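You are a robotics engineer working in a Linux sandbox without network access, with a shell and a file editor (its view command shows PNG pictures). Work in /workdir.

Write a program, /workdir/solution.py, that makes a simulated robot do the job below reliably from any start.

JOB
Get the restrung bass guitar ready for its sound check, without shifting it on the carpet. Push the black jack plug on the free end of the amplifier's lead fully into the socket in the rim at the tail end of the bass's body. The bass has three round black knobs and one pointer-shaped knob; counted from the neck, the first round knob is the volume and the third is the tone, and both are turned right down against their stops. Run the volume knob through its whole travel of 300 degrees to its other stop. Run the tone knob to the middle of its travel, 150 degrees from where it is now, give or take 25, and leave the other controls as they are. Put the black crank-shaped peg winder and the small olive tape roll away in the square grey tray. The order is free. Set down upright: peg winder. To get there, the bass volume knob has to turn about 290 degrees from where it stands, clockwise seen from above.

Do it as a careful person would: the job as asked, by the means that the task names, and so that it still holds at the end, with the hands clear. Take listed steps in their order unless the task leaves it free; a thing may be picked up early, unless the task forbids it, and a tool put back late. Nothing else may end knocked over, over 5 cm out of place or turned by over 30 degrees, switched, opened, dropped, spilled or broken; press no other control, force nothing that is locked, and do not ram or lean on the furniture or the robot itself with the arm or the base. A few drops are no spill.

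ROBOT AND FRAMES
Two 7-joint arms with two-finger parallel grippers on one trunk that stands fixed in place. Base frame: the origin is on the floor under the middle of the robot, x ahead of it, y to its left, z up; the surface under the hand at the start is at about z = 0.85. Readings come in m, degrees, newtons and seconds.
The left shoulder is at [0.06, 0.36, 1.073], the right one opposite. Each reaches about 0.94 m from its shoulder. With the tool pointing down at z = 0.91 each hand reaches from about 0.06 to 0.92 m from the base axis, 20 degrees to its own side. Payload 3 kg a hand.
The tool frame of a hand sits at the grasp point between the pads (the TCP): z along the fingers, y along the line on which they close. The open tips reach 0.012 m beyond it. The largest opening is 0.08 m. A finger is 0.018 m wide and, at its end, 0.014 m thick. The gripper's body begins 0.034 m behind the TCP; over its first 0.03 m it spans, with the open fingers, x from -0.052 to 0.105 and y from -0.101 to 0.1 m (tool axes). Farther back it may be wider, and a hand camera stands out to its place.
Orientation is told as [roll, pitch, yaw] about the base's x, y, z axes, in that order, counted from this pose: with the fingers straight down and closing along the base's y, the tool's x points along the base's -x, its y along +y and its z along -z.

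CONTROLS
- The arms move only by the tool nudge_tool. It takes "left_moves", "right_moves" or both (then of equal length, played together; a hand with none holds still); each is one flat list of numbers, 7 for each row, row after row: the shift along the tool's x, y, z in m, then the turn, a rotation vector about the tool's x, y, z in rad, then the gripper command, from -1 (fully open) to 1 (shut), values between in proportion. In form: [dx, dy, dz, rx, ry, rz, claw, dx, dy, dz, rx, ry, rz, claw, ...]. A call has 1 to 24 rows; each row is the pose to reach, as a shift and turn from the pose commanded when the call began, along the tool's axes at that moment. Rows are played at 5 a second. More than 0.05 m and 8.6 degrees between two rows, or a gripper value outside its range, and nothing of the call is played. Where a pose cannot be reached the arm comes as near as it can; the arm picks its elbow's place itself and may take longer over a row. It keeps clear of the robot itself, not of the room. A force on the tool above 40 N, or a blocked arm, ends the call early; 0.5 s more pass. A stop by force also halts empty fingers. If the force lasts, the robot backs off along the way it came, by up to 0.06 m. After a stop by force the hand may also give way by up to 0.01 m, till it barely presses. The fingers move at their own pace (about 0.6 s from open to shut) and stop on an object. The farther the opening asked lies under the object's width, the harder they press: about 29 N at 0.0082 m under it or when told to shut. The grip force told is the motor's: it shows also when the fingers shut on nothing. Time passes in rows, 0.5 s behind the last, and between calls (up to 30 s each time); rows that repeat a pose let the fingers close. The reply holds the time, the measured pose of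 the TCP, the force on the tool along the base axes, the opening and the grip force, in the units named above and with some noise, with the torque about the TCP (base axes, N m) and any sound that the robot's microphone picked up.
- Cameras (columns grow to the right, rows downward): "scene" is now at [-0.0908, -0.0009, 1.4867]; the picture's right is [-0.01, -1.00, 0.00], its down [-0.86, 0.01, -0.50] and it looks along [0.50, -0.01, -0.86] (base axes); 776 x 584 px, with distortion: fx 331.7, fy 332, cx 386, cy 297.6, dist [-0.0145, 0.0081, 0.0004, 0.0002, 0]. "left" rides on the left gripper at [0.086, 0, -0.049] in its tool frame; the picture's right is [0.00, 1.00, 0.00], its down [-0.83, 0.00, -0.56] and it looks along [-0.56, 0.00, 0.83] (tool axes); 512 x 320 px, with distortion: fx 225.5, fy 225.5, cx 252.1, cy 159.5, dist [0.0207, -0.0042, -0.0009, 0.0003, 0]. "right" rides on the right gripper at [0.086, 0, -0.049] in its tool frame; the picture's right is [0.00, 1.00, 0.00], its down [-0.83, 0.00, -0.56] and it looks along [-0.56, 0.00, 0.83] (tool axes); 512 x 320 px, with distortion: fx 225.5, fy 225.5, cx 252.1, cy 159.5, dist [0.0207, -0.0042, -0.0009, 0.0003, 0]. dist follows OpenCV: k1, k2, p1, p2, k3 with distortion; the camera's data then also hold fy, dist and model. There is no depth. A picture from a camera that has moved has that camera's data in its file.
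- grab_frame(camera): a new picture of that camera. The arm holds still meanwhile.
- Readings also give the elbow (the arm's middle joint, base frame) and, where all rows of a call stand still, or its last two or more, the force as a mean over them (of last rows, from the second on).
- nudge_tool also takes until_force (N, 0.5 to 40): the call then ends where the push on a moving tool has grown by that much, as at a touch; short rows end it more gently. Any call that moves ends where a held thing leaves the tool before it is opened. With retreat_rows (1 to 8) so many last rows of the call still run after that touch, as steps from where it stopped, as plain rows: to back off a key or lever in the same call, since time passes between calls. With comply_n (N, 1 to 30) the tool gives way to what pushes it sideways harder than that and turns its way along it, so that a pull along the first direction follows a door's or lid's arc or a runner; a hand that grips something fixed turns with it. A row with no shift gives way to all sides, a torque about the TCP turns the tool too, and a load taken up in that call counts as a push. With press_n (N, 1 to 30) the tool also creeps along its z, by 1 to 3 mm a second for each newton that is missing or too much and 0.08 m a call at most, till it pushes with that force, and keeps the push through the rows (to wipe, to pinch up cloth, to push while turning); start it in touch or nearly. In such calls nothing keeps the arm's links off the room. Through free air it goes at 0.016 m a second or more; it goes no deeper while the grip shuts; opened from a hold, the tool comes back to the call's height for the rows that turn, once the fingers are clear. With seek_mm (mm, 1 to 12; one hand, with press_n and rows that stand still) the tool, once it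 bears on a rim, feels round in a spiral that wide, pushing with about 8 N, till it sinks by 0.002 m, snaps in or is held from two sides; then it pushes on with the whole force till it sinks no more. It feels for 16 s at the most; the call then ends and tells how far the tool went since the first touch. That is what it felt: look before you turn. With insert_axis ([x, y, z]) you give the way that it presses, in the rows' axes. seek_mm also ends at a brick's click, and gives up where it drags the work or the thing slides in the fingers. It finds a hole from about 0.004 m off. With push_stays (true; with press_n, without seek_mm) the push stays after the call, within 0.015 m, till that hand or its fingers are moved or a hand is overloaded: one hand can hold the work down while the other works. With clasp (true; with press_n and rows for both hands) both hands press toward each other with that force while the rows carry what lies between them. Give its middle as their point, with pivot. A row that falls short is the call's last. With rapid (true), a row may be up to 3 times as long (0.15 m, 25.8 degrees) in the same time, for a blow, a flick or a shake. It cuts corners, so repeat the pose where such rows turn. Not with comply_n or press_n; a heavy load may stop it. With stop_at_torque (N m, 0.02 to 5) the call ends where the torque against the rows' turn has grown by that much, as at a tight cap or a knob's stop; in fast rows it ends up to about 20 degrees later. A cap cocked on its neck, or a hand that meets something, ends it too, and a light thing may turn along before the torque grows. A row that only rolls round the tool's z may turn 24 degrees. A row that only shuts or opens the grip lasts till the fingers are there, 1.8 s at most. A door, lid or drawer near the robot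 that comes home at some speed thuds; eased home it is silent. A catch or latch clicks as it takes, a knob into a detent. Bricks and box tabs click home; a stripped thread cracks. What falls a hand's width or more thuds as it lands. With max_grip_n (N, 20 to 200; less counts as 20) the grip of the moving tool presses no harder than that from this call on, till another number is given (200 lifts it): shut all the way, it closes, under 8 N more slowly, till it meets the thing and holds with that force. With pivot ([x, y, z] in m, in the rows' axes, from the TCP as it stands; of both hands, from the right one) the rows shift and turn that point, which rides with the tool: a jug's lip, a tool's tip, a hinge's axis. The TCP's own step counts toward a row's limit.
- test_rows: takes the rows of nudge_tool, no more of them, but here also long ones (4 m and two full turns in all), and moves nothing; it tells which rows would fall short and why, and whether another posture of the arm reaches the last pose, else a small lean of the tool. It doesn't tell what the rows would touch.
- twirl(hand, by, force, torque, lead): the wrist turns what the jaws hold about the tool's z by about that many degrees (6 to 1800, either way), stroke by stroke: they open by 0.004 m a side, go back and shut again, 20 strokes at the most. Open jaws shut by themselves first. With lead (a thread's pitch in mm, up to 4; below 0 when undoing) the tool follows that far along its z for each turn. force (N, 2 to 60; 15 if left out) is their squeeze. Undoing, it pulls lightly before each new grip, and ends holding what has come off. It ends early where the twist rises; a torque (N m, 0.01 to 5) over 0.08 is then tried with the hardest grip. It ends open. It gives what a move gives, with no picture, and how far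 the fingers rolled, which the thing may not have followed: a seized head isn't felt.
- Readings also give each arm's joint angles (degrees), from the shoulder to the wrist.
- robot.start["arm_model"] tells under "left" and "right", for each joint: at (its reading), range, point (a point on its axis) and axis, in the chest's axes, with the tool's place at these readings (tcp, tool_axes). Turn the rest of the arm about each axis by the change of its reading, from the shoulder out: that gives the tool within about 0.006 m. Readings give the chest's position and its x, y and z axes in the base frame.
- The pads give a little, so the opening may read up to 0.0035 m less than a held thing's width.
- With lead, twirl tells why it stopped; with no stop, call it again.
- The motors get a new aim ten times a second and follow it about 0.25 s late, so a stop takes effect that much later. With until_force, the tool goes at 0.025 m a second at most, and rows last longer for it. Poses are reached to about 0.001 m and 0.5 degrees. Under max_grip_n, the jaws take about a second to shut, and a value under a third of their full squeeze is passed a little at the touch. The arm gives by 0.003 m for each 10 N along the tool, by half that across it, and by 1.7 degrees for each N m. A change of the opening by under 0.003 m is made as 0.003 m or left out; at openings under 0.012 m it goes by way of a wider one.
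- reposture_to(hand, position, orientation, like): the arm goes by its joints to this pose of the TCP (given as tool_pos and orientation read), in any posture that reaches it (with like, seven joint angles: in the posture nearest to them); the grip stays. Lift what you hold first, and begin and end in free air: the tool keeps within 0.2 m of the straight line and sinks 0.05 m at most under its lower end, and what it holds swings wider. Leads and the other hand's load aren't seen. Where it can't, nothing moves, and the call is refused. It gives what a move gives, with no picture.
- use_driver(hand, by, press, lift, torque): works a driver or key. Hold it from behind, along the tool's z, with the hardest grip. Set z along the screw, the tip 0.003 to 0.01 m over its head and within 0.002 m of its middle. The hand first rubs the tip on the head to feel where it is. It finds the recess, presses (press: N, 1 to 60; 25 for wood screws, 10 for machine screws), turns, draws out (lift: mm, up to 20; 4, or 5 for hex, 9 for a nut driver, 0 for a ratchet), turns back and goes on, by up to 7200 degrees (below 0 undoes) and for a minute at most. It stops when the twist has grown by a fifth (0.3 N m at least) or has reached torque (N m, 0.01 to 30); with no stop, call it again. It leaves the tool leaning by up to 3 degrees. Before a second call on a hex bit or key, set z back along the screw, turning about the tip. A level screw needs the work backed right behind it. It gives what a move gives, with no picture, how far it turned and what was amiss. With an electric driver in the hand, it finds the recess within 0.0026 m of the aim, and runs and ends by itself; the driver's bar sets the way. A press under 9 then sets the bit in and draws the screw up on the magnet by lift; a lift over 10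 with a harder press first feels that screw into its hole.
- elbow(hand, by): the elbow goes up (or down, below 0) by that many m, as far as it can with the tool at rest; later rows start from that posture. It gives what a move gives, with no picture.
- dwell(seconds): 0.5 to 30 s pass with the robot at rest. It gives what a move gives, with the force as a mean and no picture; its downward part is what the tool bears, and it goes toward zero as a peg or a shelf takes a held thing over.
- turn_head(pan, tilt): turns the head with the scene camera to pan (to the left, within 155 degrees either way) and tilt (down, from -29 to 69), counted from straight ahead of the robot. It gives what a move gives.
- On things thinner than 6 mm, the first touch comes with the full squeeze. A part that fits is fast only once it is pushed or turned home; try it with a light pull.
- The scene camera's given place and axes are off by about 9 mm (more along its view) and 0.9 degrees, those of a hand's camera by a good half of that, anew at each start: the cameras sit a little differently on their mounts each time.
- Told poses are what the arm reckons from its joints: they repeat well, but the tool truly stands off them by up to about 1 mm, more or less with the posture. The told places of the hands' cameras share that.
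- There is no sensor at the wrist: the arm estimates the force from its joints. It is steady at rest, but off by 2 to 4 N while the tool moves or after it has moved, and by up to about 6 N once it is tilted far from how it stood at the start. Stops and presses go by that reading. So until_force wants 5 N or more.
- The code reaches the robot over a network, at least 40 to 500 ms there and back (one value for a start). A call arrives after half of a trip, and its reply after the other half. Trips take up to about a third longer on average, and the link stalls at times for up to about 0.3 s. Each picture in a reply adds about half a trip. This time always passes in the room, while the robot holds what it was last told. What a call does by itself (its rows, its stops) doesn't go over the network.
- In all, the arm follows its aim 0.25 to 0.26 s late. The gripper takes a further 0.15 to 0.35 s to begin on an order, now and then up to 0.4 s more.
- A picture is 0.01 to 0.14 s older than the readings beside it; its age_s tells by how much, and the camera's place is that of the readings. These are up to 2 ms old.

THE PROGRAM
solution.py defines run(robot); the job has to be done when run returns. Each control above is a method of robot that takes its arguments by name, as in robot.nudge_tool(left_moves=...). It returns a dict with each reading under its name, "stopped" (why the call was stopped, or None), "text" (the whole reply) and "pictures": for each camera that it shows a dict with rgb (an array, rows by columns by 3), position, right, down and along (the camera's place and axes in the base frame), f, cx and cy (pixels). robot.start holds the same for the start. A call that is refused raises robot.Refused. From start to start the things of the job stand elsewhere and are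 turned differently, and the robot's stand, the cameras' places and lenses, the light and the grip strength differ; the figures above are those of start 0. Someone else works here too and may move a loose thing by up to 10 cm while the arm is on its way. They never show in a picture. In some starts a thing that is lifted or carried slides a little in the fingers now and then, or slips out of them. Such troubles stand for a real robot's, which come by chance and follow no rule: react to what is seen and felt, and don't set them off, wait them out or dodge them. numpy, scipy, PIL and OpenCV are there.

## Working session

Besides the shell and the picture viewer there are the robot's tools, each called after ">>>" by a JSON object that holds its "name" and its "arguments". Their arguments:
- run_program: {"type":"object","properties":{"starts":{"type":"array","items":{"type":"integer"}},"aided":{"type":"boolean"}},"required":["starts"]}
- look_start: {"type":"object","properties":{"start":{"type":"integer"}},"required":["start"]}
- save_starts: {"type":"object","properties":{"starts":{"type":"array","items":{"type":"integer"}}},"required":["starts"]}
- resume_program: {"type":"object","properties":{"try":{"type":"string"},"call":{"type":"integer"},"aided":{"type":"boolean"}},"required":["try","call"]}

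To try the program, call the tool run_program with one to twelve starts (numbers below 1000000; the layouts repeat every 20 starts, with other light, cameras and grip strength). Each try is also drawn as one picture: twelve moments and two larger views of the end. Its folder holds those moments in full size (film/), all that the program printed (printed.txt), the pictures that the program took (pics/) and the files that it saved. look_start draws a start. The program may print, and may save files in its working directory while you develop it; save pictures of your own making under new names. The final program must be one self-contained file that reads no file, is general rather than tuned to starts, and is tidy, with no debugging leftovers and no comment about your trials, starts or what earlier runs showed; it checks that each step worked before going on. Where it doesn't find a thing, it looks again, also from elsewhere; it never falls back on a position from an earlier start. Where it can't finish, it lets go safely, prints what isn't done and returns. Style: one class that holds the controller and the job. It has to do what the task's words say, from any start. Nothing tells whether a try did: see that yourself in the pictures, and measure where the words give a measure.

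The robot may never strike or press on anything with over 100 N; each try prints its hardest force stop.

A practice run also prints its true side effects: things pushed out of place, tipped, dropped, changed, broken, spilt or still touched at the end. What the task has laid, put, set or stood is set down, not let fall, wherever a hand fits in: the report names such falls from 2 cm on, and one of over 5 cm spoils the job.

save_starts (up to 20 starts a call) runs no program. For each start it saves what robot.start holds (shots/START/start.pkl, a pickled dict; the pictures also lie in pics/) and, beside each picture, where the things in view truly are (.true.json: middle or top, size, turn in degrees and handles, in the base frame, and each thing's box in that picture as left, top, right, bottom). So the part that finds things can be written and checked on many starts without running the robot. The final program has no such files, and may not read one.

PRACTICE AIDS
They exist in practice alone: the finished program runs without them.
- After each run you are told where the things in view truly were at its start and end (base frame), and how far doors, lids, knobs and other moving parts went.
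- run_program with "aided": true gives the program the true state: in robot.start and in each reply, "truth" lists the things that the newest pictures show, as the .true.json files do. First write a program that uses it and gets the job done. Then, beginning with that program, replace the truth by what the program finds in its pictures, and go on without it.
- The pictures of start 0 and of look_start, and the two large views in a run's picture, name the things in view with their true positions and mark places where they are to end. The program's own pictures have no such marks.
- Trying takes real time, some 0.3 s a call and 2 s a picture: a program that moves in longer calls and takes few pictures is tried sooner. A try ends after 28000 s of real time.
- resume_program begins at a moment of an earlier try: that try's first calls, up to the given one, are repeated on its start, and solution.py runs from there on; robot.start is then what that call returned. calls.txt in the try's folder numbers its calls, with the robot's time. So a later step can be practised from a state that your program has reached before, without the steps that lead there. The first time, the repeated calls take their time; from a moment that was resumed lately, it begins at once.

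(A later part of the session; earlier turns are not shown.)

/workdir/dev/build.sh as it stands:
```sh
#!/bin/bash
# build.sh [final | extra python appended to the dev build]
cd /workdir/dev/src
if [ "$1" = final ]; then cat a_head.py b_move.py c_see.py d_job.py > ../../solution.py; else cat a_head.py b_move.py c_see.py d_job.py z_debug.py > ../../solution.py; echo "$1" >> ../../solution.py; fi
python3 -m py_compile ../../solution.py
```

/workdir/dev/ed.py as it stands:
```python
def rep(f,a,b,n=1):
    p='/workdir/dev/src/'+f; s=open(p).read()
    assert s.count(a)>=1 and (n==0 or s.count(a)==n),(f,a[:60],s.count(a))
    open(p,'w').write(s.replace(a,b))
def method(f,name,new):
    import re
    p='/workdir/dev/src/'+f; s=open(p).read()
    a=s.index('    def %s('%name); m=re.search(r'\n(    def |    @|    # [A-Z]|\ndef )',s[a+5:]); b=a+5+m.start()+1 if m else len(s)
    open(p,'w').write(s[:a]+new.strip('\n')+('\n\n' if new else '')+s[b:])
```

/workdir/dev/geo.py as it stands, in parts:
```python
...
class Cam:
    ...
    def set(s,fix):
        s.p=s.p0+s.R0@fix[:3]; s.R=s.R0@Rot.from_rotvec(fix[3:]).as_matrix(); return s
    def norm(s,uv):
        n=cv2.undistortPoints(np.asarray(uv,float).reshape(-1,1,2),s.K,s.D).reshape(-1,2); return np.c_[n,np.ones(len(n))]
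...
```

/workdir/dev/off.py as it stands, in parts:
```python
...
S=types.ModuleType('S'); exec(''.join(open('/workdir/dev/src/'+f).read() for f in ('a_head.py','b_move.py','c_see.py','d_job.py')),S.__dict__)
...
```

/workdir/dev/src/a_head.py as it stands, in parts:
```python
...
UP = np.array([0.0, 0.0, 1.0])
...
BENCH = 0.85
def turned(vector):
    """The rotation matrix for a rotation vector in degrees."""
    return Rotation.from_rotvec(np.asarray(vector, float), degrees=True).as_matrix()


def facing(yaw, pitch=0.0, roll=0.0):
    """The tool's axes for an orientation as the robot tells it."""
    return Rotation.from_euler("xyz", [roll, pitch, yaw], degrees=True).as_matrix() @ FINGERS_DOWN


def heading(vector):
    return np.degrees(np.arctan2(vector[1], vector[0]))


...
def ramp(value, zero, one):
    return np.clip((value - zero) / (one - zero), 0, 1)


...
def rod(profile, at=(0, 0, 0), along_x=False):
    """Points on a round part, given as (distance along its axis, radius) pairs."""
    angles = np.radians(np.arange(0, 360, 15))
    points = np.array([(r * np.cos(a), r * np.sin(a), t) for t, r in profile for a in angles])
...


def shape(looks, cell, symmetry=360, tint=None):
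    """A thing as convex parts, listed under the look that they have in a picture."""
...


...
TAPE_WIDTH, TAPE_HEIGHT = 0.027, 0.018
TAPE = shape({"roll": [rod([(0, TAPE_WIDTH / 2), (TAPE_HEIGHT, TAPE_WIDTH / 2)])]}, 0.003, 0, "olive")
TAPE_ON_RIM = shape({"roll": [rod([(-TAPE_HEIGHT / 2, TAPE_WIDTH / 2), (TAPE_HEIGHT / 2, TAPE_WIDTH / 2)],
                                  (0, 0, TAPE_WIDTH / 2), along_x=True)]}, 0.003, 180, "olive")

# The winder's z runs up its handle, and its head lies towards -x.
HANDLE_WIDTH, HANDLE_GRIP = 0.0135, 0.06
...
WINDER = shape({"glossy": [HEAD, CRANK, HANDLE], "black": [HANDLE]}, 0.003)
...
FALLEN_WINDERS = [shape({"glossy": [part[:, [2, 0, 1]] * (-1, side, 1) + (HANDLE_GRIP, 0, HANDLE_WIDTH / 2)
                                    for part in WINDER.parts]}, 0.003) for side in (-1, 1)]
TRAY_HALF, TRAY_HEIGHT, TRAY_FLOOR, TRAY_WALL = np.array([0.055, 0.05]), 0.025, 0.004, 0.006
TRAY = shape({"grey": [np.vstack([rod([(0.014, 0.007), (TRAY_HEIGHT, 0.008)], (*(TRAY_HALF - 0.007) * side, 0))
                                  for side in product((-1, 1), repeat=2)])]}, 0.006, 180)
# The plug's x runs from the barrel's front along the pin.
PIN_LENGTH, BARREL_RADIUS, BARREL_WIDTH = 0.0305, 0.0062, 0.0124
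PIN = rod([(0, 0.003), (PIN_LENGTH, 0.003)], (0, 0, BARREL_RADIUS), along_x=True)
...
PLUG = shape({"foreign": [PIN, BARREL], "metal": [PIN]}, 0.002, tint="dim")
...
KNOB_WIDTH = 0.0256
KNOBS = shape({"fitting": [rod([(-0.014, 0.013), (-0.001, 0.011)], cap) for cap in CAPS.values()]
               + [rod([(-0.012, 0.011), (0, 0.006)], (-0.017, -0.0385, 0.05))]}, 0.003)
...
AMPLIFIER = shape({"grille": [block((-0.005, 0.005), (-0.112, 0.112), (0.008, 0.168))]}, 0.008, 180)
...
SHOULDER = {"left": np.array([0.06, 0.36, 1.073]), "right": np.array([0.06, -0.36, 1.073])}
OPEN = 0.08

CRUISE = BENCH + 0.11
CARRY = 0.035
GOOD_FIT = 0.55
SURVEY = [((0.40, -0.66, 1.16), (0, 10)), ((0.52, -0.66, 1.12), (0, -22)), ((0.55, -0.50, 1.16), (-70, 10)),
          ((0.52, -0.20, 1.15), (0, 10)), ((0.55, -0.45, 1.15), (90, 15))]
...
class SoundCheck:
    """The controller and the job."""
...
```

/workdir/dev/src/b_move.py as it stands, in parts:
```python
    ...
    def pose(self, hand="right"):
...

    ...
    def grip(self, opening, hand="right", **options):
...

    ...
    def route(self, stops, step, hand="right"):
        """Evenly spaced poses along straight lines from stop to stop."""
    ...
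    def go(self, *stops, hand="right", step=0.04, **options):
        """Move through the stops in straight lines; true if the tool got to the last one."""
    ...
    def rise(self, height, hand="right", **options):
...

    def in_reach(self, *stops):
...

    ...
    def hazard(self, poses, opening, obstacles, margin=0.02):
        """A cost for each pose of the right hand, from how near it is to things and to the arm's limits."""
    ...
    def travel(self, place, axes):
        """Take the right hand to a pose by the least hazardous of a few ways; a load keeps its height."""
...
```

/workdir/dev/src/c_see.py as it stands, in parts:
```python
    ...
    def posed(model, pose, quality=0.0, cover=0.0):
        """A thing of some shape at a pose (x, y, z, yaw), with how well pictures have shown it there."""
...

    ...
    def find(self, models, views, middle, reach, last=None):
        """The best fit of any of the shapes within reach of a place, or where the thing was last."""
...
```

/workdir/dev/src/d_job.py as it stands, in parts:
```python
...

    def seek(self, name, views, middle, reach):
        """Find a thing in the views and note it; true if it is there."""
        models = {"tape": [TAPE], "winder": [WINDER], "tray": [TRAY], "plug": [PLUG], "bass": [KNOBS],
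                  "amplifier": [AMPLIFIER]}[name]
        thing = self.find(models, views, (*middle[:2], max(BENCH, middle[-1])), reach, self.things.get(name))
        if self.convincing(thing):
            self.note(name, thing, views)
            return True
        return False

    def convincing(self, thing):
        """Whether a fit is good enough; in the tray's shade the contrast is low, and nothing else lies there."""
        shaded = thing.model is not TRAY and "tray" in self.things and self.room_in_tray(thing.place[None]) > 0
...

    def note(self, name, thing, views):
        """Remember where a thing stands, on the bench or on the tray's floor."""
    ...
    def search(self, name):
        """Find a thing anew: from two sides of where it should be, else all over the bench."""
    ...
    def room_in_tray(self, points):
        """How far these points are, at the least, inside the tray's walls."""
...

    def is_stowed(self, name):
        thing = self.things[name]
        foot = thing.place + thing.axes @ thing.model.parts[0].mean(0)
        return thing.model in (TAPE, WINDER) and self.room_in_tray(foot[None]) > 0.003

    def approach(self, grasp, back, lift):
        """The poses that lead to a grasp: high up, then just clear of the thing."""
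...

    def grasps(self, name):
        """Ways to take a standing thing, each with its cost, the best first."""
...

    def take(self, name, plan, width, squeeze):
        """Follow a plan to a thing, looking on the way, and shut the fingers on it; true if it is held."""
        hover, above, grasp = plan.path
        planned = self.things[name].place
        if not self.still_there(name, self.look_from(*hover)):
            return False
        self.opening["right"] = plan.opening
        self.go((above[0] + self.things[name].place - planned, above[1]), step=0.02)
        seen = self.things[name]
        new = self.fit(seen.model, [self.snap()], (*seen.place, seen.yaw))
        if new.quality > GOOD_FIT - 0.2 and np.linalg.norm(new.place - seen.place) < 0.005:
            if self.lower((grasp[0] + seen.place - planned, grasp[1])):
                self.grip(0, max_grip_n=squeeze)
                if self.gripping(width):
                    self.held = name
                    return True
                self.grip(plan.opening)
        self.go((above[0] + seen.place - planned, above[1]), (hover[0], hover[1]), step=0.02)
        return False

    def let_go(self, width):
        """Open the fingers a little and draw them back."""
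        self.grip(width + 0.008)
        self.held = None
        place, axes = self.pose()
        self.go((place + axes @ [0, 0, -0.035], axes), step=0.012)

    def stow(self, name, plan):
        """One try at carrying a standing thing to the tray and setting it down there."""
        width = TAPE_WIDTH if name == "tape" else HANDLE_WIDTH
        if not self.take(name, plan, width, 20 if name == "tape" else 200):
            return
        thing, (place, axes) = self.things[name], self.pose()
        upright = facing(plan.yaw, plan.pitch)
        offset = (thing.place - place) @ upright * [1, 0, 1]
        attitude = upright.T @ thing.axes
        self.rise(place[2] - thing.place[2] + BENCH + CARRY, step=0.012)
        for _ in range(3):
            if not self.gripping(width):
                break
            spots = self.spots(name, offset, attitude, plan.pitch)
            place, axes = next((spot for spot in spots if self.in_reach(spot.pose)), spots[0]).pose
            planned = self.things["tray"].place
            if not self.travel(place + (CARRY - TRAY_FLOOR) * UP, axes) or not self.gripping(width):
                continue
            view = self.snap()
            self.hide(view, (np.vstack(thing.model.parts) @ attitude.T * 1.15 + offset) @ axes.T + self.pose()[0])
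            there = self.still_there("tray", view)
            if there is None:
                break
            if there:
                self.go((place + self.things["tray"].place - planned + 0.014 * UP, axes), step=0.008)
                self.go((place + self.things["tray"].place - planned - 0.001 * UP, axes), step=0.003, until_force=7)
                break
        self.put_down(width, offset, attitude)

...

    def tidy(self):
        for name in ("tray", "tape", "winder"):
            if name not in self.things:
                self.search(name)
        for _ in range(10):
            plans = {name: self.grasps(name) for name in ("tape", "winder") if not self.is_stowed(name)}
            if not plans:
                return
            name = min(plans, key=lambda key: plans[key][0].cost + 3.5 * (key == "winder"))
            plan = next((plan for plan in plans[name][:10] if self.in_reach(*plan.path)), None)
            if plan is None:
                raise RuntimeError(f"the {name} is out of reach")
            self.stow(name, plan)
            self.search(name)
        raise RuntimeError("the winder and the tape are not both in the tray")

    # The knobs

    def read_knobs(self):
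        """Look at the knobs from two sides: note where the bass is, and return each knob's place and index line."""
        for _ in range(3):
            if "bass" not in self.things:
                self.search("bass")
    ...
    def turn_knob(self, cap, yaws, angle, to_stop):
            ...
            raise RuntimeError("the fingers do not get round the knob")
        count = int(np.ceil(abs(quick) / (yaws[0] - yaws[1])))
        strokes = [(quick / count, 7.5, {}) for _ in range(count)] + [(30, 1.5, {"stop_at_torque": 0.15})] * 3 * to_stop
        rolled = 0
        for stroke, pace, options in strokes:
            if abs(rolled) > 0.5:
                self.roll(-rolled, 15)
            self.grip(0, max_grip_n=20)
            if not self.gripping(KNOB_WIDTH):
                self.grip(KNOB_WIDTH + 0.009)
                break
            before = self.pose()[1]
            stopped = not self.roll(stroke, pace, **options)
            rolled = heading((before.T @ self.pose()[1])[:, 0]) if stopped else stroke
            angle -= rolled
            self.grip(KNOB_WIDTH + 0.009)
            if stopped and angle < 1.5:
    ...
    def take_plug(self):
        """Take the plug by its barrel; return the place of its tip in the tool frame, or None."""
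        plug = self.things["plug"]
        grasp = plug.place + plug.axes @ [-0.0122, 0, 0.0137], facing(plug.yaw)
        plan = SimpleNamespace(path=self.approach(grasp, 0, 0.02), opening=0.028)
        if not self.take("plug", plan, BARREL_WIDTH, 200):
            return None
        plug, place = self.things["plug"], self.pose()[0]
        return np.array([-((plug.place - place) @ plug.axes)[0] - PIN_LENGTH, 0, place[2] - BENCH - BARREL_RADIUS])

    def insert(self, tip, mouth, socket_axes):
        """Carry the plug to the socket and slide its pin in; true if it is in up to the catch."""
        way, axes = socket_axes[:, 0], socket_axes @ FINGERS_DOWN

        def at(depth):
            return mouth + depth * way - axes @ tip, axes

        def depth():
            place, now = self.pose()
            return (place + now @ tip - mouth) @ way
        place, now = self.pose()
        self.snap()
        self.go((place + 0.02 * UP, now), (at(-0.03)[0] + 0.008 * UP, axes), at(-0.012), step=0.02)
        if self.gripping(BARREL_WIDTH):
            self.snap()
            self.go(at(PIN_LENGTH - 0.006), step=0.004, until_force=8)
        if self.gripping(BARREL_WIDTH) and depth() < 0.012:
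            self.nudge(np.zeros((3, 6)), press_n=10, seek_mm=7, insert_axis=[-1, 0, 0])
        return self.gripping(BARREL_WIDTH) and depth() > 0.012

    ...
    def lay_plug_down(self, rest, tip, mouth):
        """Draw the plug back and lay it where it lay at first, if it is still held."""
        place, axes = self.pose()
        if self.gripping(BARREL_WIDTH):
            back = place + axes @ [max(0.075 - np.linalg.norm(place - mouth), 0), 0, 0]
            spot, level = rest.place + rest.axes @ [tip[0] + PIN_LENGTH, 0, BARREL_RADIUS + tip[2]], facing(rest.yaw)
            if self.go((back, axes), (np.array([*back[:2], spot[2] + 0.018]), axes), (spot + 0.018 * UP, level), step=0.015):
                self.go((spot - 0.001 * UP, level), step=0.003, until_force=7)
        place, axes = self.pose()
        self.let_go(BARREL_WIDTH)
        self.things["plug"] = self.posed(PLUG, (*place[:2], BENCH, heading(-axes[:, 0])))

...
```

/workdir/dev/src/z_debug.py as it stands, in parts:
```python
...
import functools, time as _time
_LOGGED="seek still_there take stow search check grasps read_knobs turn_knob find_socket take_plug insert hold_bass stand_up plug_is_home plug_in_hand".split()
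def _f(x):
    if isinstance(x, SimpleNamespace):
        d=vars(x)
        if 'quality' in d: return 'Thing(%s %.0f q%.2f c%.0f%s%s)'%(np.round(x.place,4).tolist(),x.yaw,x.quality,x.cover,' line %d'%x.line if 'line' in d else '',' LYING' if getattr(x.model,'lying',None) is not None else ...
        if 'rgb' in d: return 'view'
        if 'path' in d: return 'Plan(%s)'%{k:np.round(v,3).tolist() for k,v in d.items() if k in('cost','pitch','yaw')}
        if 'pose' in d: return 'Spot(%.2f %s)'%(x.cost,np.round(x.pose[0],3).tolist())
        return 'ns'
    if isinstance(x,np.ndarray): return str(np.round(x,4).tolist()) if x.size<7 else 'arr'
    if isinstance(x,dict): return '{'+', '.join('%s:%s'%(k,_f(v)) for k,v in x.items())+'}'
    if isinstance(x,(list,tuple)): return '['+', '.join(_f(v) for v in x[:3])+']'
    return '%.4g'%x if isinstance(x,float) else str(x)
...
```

```bash
cd /workdir/dev; python3 - <<'E'
from ed import *
rep('a_head.py','''TAPE_ON_RIM = shape({"roll": [rod([(-TAPE_HEIGHT / 2, TAPE_WIDTH / 2), (TAPE_HEIGHT / 2, TAPE_WIDTH / 2)],
                                  (0, 0, TAPE_WIDTH / 2), along_x=True)]}, 0.003, 180, "olive")
''','')
rep('a_head.py','GOOD_FIT = 0.55','GOOD_FIT = 0.5')
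rep('a_head.py','''OPEN = 0.08
''','''OPEN = 0.08

SHAPES = {"amplifier": [AMPLIFIER], "bass": [KNOBS], "plug": [PLUG], "tray": [TRAY], "tape": [TAPE],
          "winder": [WINDER, *FALLEN_WINDERS]}
WIDTHS = {"tape": (TAPE_WIDTH, TAPE_HEIGHT), "winder": (HANDLE_WIDTH,), "plug": (2 * BARREL_RADIUS,), "knob": (KNOB_WIDTH,)}
''')
rep('a_head.py','PIN_LENGTH, BARREL_RADIUS, BARREL_WIDTH = 0.0305, 0.0062, 0.0124','PIN_LENGTH, BARREL_RADIUS = 0.0305, 0.0062')
method('b_move.py','gripping','''
    def gripping(self, name):
        return any(-0.005 < self.state["right_finger_gap"] - width < 0.003 for width in WIDTHS[name])
''')
rep('d_job.py','gripping(BARREL_WIDTH)','gripping("plug")',0)
rep('d_job.py','gripping(KNOB_WIDTH)','gripping("knob")',0)
rep('d_job.py','let_go(BARREL_WIDTH)','let_go()',0)
rep('d_job.py','self.take("plug", plan, BARREL_WIDTH, 200)','self.take("plug", plan)')
method('d_job.py','seek','''
    def seek(self, name, views, middle, reach):
        """Find a thing within reach of a place in the views and note it; true if it is there.

        Over a wide area there is more that looks alike, so the fit has to be better.
        """
        thing = self.find(SHAPES[name], views, (*middle[:2], max(BENCH, middle[-1])), reach, self.things.get(name))
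        found = self.convincing(thing) and (reach < 0.25 or thing.quality > GOOD_FIT + 0.08)
        if found:
            self.note(name, thing, views)
        return found
''')
rep('d_job.py','''        return thing.model in (TAPE, WINDER) and self.room_in_tray(foot[None]) > 0.003''','''        return thing.model is SHAPES[name][0] and self.room_in_tray(foot[None]) > 0.003''')
rep('d_job.py','def take(self, name, plan, width, squeeze):','def take(self, name, plan):')
rep('d_job.py','''                self.grip(0, max_grip_n=squeeze)
                if self.gripping(width):''','''                self.grip(0, max_grip_n=20 if name == "tape" else 200)
                if self.gripping(name):''')
rep('d_job.py','''    def let_go(self, width):
        """Open the fingers a little and draw them back."""
        self.grip(width + 0.008)''','''    def let_go(self):
        """Open the fingers a little and draw them back."""
        self.grip(min(self.state["right_finger_gap"] + 0.009, OPEN))''')
rep('d_job.py','''        width = TAPE_WIDTH if name == "tape" else HANDLE_WIDTH
        if not self.take(name, plan, width, 20 if name == "tape" else 200):''','''        if not self.take(name, plan):''')
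rep('d_job.py','gripping(width)','gripping(name)',0)
rep('d_job.py','self.put_down(width, offset, attitude)','self.put_down(offset, attitude)')
method('d_job.py','put_down','''
    def put_down(self, offset, attitude):
        """Let go of the load on whatever is under it, and note where it should now be."""
        name, (place, axes) = self.held, self.pose()
        base = place + axes @ offset
        if self.gripping(name) and base[2] > BENCH + TRAY_FLOOR + 0.012:
            self.go((place + (BENCH - base[2]) * UP, axes), step=0.003, until_force=7)
        self.let_go()
        height = BENCH + TRAY_FLOOR * (self.room_in_tray(base[None]) > 0)
        self.things[name] = self.posed(SHAPES[name][0], (*base[:2], height, heading((axes @ attitude)[:, 0])))

    def stand_up(self, free_places):
        """Take the fallen winder by its handle, tip the hand through a right angle and stand it on a free place.

        Where the wrist cannot take it the way round that this needs, it is laid down turned for the next try.
        """
        winder, obstacles, reach = self.things["winder"], self.obstacles(["winder"]), 0.0092
        plans = []
        for turn, pitch in ((0, -15), (180, 0)):
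            axes = facing(winder.yaw + turn, pitch)
            path = self.approach((winder.place + HANDLE_WIDTH / 2 * UP - reach * axes[:, 2], axes), 0, 0.024)
            cost = self.hazard(path, 0.027, obstacles, 0.01).max() + turn / 30
            plans.append(SimpleNamespace(cost=cost, path=path, opening=0.027, turn=turn))
        plan = min(plans, key=lambda plan: plan.cost)
        if not self.take("winder", plan):
            return
        self.rise(BENCH + CARRY + 0.012, step=0.012)
        ways = []
        for base, yaw in product([winder.place, *free_places], range(-90, 181, 15)):
            base = np.array([*base[:2], BENCH])
            flat = facing(heading(base - SHOULDER["right"]) + yaw, -15 * (not plan.turn))
            axes, height = (flat, HANDLE_WIDTH / 2) if plan.turn else (flat @ turned([0, 90, 0]), HANDLE_GRIP)
            end = base + height * UP - reach * axes[:, 2]
            stops = [(base + (CARRY + 0.012) * UP, flat), (end + 0.015 * UP, axes), (end - 0.002 * UP, axes)]
            cost = (self.hazard(self.route(stops, 0.04), 0.027, obstacles).max() + 5 * (plan.turn and -60 < yaw < 135)
                    + 20 * ramp(np.linalg.norm(obstacles[:, :2] - base[:2], axis=1).min(), 0.075, 0.03)
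                    + 20 * (self.room_in_tray(base[None]) > 0) + abs(yaw - 90) / 200)
            ways.append((cost, stops))
        ways = [stops for _, stops in sorted(ways, key=lambda way: way[0])[:12]]
        above, near, end = next((stops for stops in ways if self.in_reach(*stops)), ways[0])
        if self.travel(*above) and self.gripping("winder") and self.go(near, step=0.015):
            self.go(end, step=0.003, until_force=7)
        self.put_down(np.array([0, 0, reach]) - (end[0][2] - BENCH) * self.pose()[1][2], np.eye(3))
''')
method('d_job.py','tidy','''
    def tidy(self):
        for name in ("tray", "tape", "winder"):
            if name not in self.things:
                self.search(name)
        free_places = [self.things[name].place for name in ("winder", "tape")]
        for _ in range(12):
            if self.things["winder"].model is not WINDER:
                self.stand_up(free_places)
                self.search("winder")
                continue
            plans = {name: self.grasps(name) for name in ("tape", "winder") if not self.is_stowed(name)}
            if not plans:
                return
            name = min(plans, key=lambda key: plans[key][0].cost + 3.5 * (key == "winder"))
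            plan = next((plan for plan in plans[name][:10] if self.in_reach(*plan.path)), None)
            if plan is None:
                raise RuntimeError(f"the {name} is out of reach")
            self.stow(name, plan)
            self.search(name)
        raise RuntimeError("the winder and the tape are not both in the tray")
''')
rep('z_debug.py',"' LYING' if getattr(x.model,'lying',None) is not None else ''","' LYING' if any(x.model is m for m in FALLEN_WINDERS) else ''")
rep('z_debug.py','stand_up plug_is_home','stand_up push_home lay_plug_down plug_is_home')
E
cat > drop.txt <<'E'

SoundCheck.set_knobs=lambda s:None
SoundCheck.plug_in=lambda s:None
_take=SoundCheck.take; DONE=set()
def tk(s,name,plan):
    r=_take(s,name,plan)
    if r and name not in DONE:
        DONE.add(name); p,a=s.pose()
        s.go((p+0.035*UP,a@turned([0,25 if name=='winder' else 40,0])),step=0.02); s.grip(0.04); s.grip(0)
        LOG.write('DROPPED %s\n'%name)
    return r
SoundCheck.take=tk
E
./build.sh "$(cat drop.txt)"; python3 -c "
from off import *
print(np.round(S.facing(30,-15)@S.turned([0,90,0])-S.facing(30,75),3))"
```

```text
[[-0.  0. -0.]
 [-0.  0.  0.]
 [ 0. -0. -0.]]
```

>>> {"name": "run_program", "arguments": {"starts": [50,51,52,53], "aided": true}}

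```text
start 50: the program ran to its end; ended at 236 s after 158 calls; force stops 0; side effects: string winder tipped; string winder was dropped, not set down; peg winder was let fall 7 cm into its place; picture: runs/015_start50/film.png
truly, at the start (base frame, m): black jack plug middle [0.583, -0.3, 0.856], turned -90.0 degrees; bass guitar middle [0.567, 0.344, 0.911], turned 38.0 degrees; bass volume knob middle [0.675, -0.002, 0.904], turned to 0.0 degrees (shut 0.0, open 300.0); bass tone knob middle [0.684, -0.087, 0.898], turned to 0.0 degrees (shut 0.0, open 300.0); peg winder middle [0.47, -0.578, 0.887], turned -96.0 degrees; grey tray top [0.503, -0.688, 0.854], turned -162.0 degrees; olive masking tape roll middle [0.388, -0.684, 0.859], turned -114.0 degrees; bass boost knob middle [0.684, -0.045, 0.901], turned to 20.0 degrees (shut 0.0, open 300.0); filter pointer knob middle [0.668, -0.126, 0.894], turned to 135.0 degrees (shut 0.0, open 150.0); pickup selector switch middle [0.509, 0.232, 0.927], turned to 0.0 degrees (shut -22.0, open 22.0); instrument lead middle [0.654, -0.319, 0.886]; pot nut spanner middle [0.58, -0.475, 0.851], turned -88.0 degrees; grey tray middle [0.503, -0.688, 0.862], turned -162.0 degrees
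truly, at the end (base frame, m): black jack plug middle [0.583, -0.3, 0.856], turned -90.0 degrees; bass guitar middle [0.567, 0.344, 0.911], turned 38.0 degrees; bass volume knob middle [0.675, -0.002, 0.904], turned to 0.0 degrees (shut 0.0, open 300.0); bass tone knob middle [0.684, -0.087, 0.898], turned to 0.0 degrees (shut 0.0, open 300.0); peg winder middle [0.486, -0.595, 0.857], turned -113.0 degrees; grey tray top [0.502, -0.687, 0.854], turned -162.0 degrees; olive masking tape roll middle [0.507, -0.686, 0.863], turned -141.0 degrees; grey tray middle [0.502, -0.687, 0.862], turned -162.0 degrees; pot nut spanner middle [0.58, -0.475, 0.851], turned -88.0 degrees; white guitar pick middle [0.628, -0.505, 0.851], turned -86.0 degrees; orange guitar pick middle [0.628, -0.465, 0.851], turned -122.0 degrees; soldering jig middle [0.64, -0.78, 0.864], turned -75.0 degrees; amplifier volume knob middle [0.82, -0.522, 1.053], turned to 0.0 degrees (shut 0.0, open 300.0); silver jack plug middle [0.808, -0.476, 1.053], turned -90.0 degrees; pickup selector switch middle [0.509, 0.232, 0.927], turned to 0.0 degrees (shut -22.0, open 22.0); brass wire brush middle [0.48, -0.905, 0.861], turned -90.0 degrees
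truly, parts that move: bass volume knob turns from 0 (shut) to 300 (open) degrees: 0 at the start, 0 to 0 on the way, 0 at the end; bass tone knob turns from 0 (shut) to 300 (open) degrees: 0 at the start, 0 to 0 on the way, 0 at the end; bass boost knob turns from 0 (shut) to 300 (open) degrees: 20 at the start, 20 to 20 on the way, 20 at the end; filter pointer knob turns from 0 (shut) to 150 (open) degrees: 135 at the start, 135 to 135 on the way, 135 at the end; pickup selector switch turns from -22 (shut) to 22 (open) degrees: 0 at the start, 0 to 0 on the way, 0 at the end; amplifier volume knob turns from 0 (shut) to 300 (open) degrees: 0 at the start, 0 to 0 on the way, 0 at the end
Not done: putting the winder and the tape away: the winder and the tape are not both in the tray

start 51: the program ran to its end; ended at 148 s after 105 calls; force stops 0; side effects: none; picture: runs/015_start51/film.png
truly, at the start (base frame, m): black jack plug middle [0.583, -0.4, 0.856], turned -90.0 degrees; bass guitar middle [0.567, 0.244, 0.911], turned 38.0 degrees; bass volume knob middle [0.675, -0.102, 0.904], turned to 0.0 degrees (shut 0.0, open 300.0); bass tone knob middle [0.684, -0.187, 0.898], turned to 0.0 degrees (shut 0.0, open 300.0); peg winder middle [0.374, -0.674, 0.887], turned -13.0 degrees; grey tray top [0.416, -0.532, 0.854], turned 92.0 degrees; olive masking tape roll middle [0.445, -0.743, 0.859], turned 46.0 degrees; pickup selector switch middle [0.508, 0.132, 0.927], turned to 0.0 degrees (shut -22.0, open 22.0); bass boost knob middle [0.684, -0.145, 0.901], turned to 20.0 degrees (shut 0.0, open 300.0); filter pointer knob middle [0.668, -0.226, 0.894], turned to 135.0 degrees (shut 0.0, open 150.0); grey tray middle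 [0.416, -0.532, 0.862], turned 92.0 degrees; yoghurt cup middle [0.791, 0.099, 0.877], turned -15.0 degrees; green guitar pick middle [0.93, 0.034, 1.006], turned -70.0 degrees
truly, at the end (base frame, m): black jack plug middle [0.583, -0.4, 0.856], turned -90.0 degrees; bass guitar middle [0.567, 0.244, 0.911], turned 38.0 degrees; bass volume knob middle [0.675, -0.102, 0.904], turned to 0.0 degrees (shut 0.0, open 300.0); bass tone knob middle [0.684, -0.187, 0.898], turned to 0.0 degrees (shut 0.0, open 300.0); peg winder middle [0.4, -0.53, 0.891], turned 93.0 degrees; grey tray top [0.416, -0.532, 0.854], turned 92.0 degrees; olive masking tape roll middle [0.435, -0.533, 0.863], turned 63.0 degrees; grey tray middle [0.416, -0.532, 0.862], turned 92.0 degrees; pot nut spanner middle [0.58, -0.575, 0.851], turned -88.0 degrees; orange guitar pick middle [0.628, -0.565, 0.851], turned -122.0 degrees; instrument lead middle [0.654, -0.419, 0.886]; white guitar pick middle [0.628, -0.605, 0.851], turned -86.0 degrees; pickup selector switch middle [0.508, 0.132, 0.927], turned to 0.0 degrees (shut -22.0, open 22.0); yoghurt cup middle [0.47, 0.35, 0.877], turned -90.0 degrees; silver jack plug middle [0.808, -0.576, 1.053], turned -90.0 degrees; amplifier volume knob middle [0.82, -0.622, 1.053], turned to 0.0 degrees (shut 0.0, open 300.0)
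truly, parts that move: bass volume knob turns from 0 (shut) to 300 (open) degrees: 0 at the start, 0 to 0 on the way, 0 at the end; bass tone knob turns from 0 (shut) to 300 (open) degrees: 0 at the start, 0 to 0 on the way, 0 at the end; pickup selector switch turns from -22 (shut) to 22 (open) degrees: 0 at the start, 0 to 0 on the way, 0 at the end; bass boost knob turns from 0 (shut) to 300 (open) degrees: 20 at the start, 20 to 20 on the way, 20 at the end; filter pointer knob turns from 0 (shut) to 150 (open) degrees: 135 at the start, 135 to 135 on the way, 135 at the end; amplifier volume knob turns from 0 (shut) to 300 (open) degrees: 0 at the start, 0 to 0 on the way, 0 at the end; amplifier power switch turns from -22 (shut) to 22 (open) degrees: -22 at the start, -22 to -22 on the way, -22 at the end

start 52: the program ran to its end; ended at 205 s after 147 calls; force stops 0; side effects: none; picture: runs/015_start52/film.png
truly, at the start (base frame, m): black jack plug middle [0.583, -0.3, 0.856], turned -90.0 degrees; bass guitar middle [0.567, 0.344, 0.911], turned 38.0 degrees; bass volume knob middle [0.675, -0.002, 0.904], turned to 0.0 degrees (shut 0.0, open 300.0); bass tone knob middle [0.684, -0.087, 0.898], turned to 0.0 degrees (shut 0.0, open 300.0); peg winder middle [0.443, -0.644, 0.887], turned 81.0 degrees; grey tray top [0.356, -0.457, 0.854], turned 69.0 degrees; olive masking tape roll middle [0.341, -0.716, 0.859], turned 162.0 degrees; grey tray middle [0.356, -0.457, 0.862], turned 69.0 degrees; bass boost knob middle [0.684, -0.045, 0.901], turned to 20.0 degrees (shut 0.0, open 300.0); filter pointer knob middle [0.668, -0.126, 0.894], turned to 135.0 degrees (shut 0.0, open 150.0)
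truly, at the end (base frame, m): black jack plug middle [0.583, -0.3, 0.856], turned -90.0 degrees; bass guitar middle [0.567, 0.344, 0.911], turned 38.0 degrees; bass volume knob middle [0.675, -0.002, 0.904], turned to 0.0 degrees (shut 0.0, open 300.0); bass tone knob middle [0.684, -0.087, 0.898], turned to 0.0 degrees (shut 0.0, open 300.0); peg winder middle [0.338, -0.47, 0.891], turned -67.0 degrees; grey tray top [0.356, -0.457, 0.854], turned 69.0 degrees; olive masking tape roll middle [0.373, -0.464, 0.863], turned 156.0 degrees; grey tray middle [0.356, -0.457, 0.862], turned 69.0 degrees; pot nut spanner middle [0.58, -0.475, 0.851], turned -88.0 degrees; pickup selector switch middle [0.509, 0.232, 0.927], turned to 0.0 degrees (shut -22.0, open 22.0); white guitar pick middle [0.628, -0.505, 0.851], turned -86.0 degrees; orange guitar pick middle [0.628, -0.465, 0.851], turned -122.0 degrees; instrument lead middle [0.654, -0.319, 0.886]; yoghurt cup middle [0.47, 0.45, 0.877], turned -90.0 degrees
truly, parts that move: bass volume knob turns from 0 (shut) to 300 (open) degrees: 0 at the start, 0 to 0 on the way, 0 at the end; bass tone knob turns from 0 (shut) to 300 (open) degrees: 0 at the start, 0 to 0 on the way, 0 at the end; bass boost knob turns from 0 (shut) to 300 (open) degrees: 20 at the start, 20 to 20 on the way, 20 at the end; filter pointer knob turns from 0 (shut) to 150 (open) degrees: 135 at the start, 135 to 135 on the way, 135 at the end; pickup selector switch turns from -22 (shut) to 22 (open) degrees: 0 at the start, 0 to 0 on the way, 0 at the end; amplifier volume knob turns from 0 (shut) to 300 (open) degrees: 0 at the start, 0 to 0 on the way, 0 at the end

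start 53: the program ran to its end; ended at 158 s after 104 calls; force stops 0; side effects: none; picture: runs/015_start53/film.png
truly, at the start (base frame, m): black jack plug middle [0.583, -0.35, 0.856], turned -90.0 degrees; bass guitar middle [0.567, 0.294, 0.911], turned 38.0 degrees; bass volume knob middle [0.675, -0.052, 0.904], turned to 0.0 degrees (shut 0.0, open 300.0); bass tone knob middle [0.684, -0.137, 0.898], turned to 0.0 degrees (shut 0.0, open 300.0); peg winder middle [0.621, -0.468, 0.887], turned -179.0 degrees; grey tray top [0.373, -0.644, 0.854], turned -136.0 degrees; olive masking tape roll middle [0.527, -0.789, 0.859], turned -124.0 degrees; pickup selector switch middle [0.508, 0.182, 0.927], turned to 0.0 degrees (shut -22.0, open 22.0); grey tray middle [0.373, -0.644, 0.862], turned -136.0 degrees; bass boost knob middle [0.684, -0.095, 0.901], turned to 20.0 degrees (shut 0.0, open 300.0); filter pointer knob middle [0.668, -0.176, 0.894], turned to 135.0 degrees (shut 0.0, open 150.0)
truly, at the end (base frame, m): black jack plug middle [0.583, -0.35, 0.856], turned -90.0 degrees; bass guitar middle [0.567, 0.294, 0.911], turned 38.0 degrees; bass volume knob middle [0.675, -0.052, 0.904], turned to 0.0 degrees (shut 0.0, open 300.0); bass tone knob middle [0.684, -0.137, 0.898], turned to 0.0 degrees (shut 0.0, open 300.0); peg winder middle [0.389, -0.617, 0.891], turned -47.0 degrees; grey tray top [0.373, -0.644, 0.854], turned -136.0 degrees; olive masking tape roll middle [0.36, -0.634, 0.863], turned -169.0 degrees; grey tray middle [0.373, -0.644, 0.862], turned -136.0 degrees; pot nut spanner middle [0.58, -0.525, 0.851], turned -88.0 degrees; white guitar pick middle [0.628, -0.555, 0.851], turned -86.0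 degrees; orange guitar pick middle [0.628, -0.515, 0.851], turned -122.0 degrees; pickup selector switch middle [0.508, 0.182, 0.927], turned to 0.0 degrees (shut -22.0, open 22.0); soldering jig middle [0.64, -0.83, 0.864], turned -75.0 degrees; brass wire brush middle [0.48, -0.955, 0.861], turned -90.0 degrees; yoghurt cup middle [0.47, 0.4, 0.877], turned -90.0 degrees; instrument lead middle [0.654, -0.369, 0.886]
truly, parts that move: bass volume knob turns from 0 (shut) to 300 (open) degrees: 0 at the start, 0 to 0 on the way, 0 at the end; bass tone knob turns from 0 (shut) to 300 (open) degrees: 0 at the start, 0 to 0 on the way, 0 at the end; pickup selector switch turns from -22 (shut) to 22 (open) degrees: 0 at the start, 0 to 0 on the way, 0 at the end; bass boost knob turns from 0 (shut) to 300 (open) degrees: 20 at the start, 20 to 20 on the way, 20 at the end; filter pointer knob turns from 0 (shut) to 150 (open) degrees: 135 at the start, 135 to 135 on the way, 135 at the end; amplifier volume knob turns from 0 (shut) to 300 (open) degrees: 0 at the start, 0 to 0 on the way, 0 at the end; amplifier power switch turns from -22 (shut) to 22 (open) degrees: -22 at the start, -22 to -22 on the way, -22 at the end
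```

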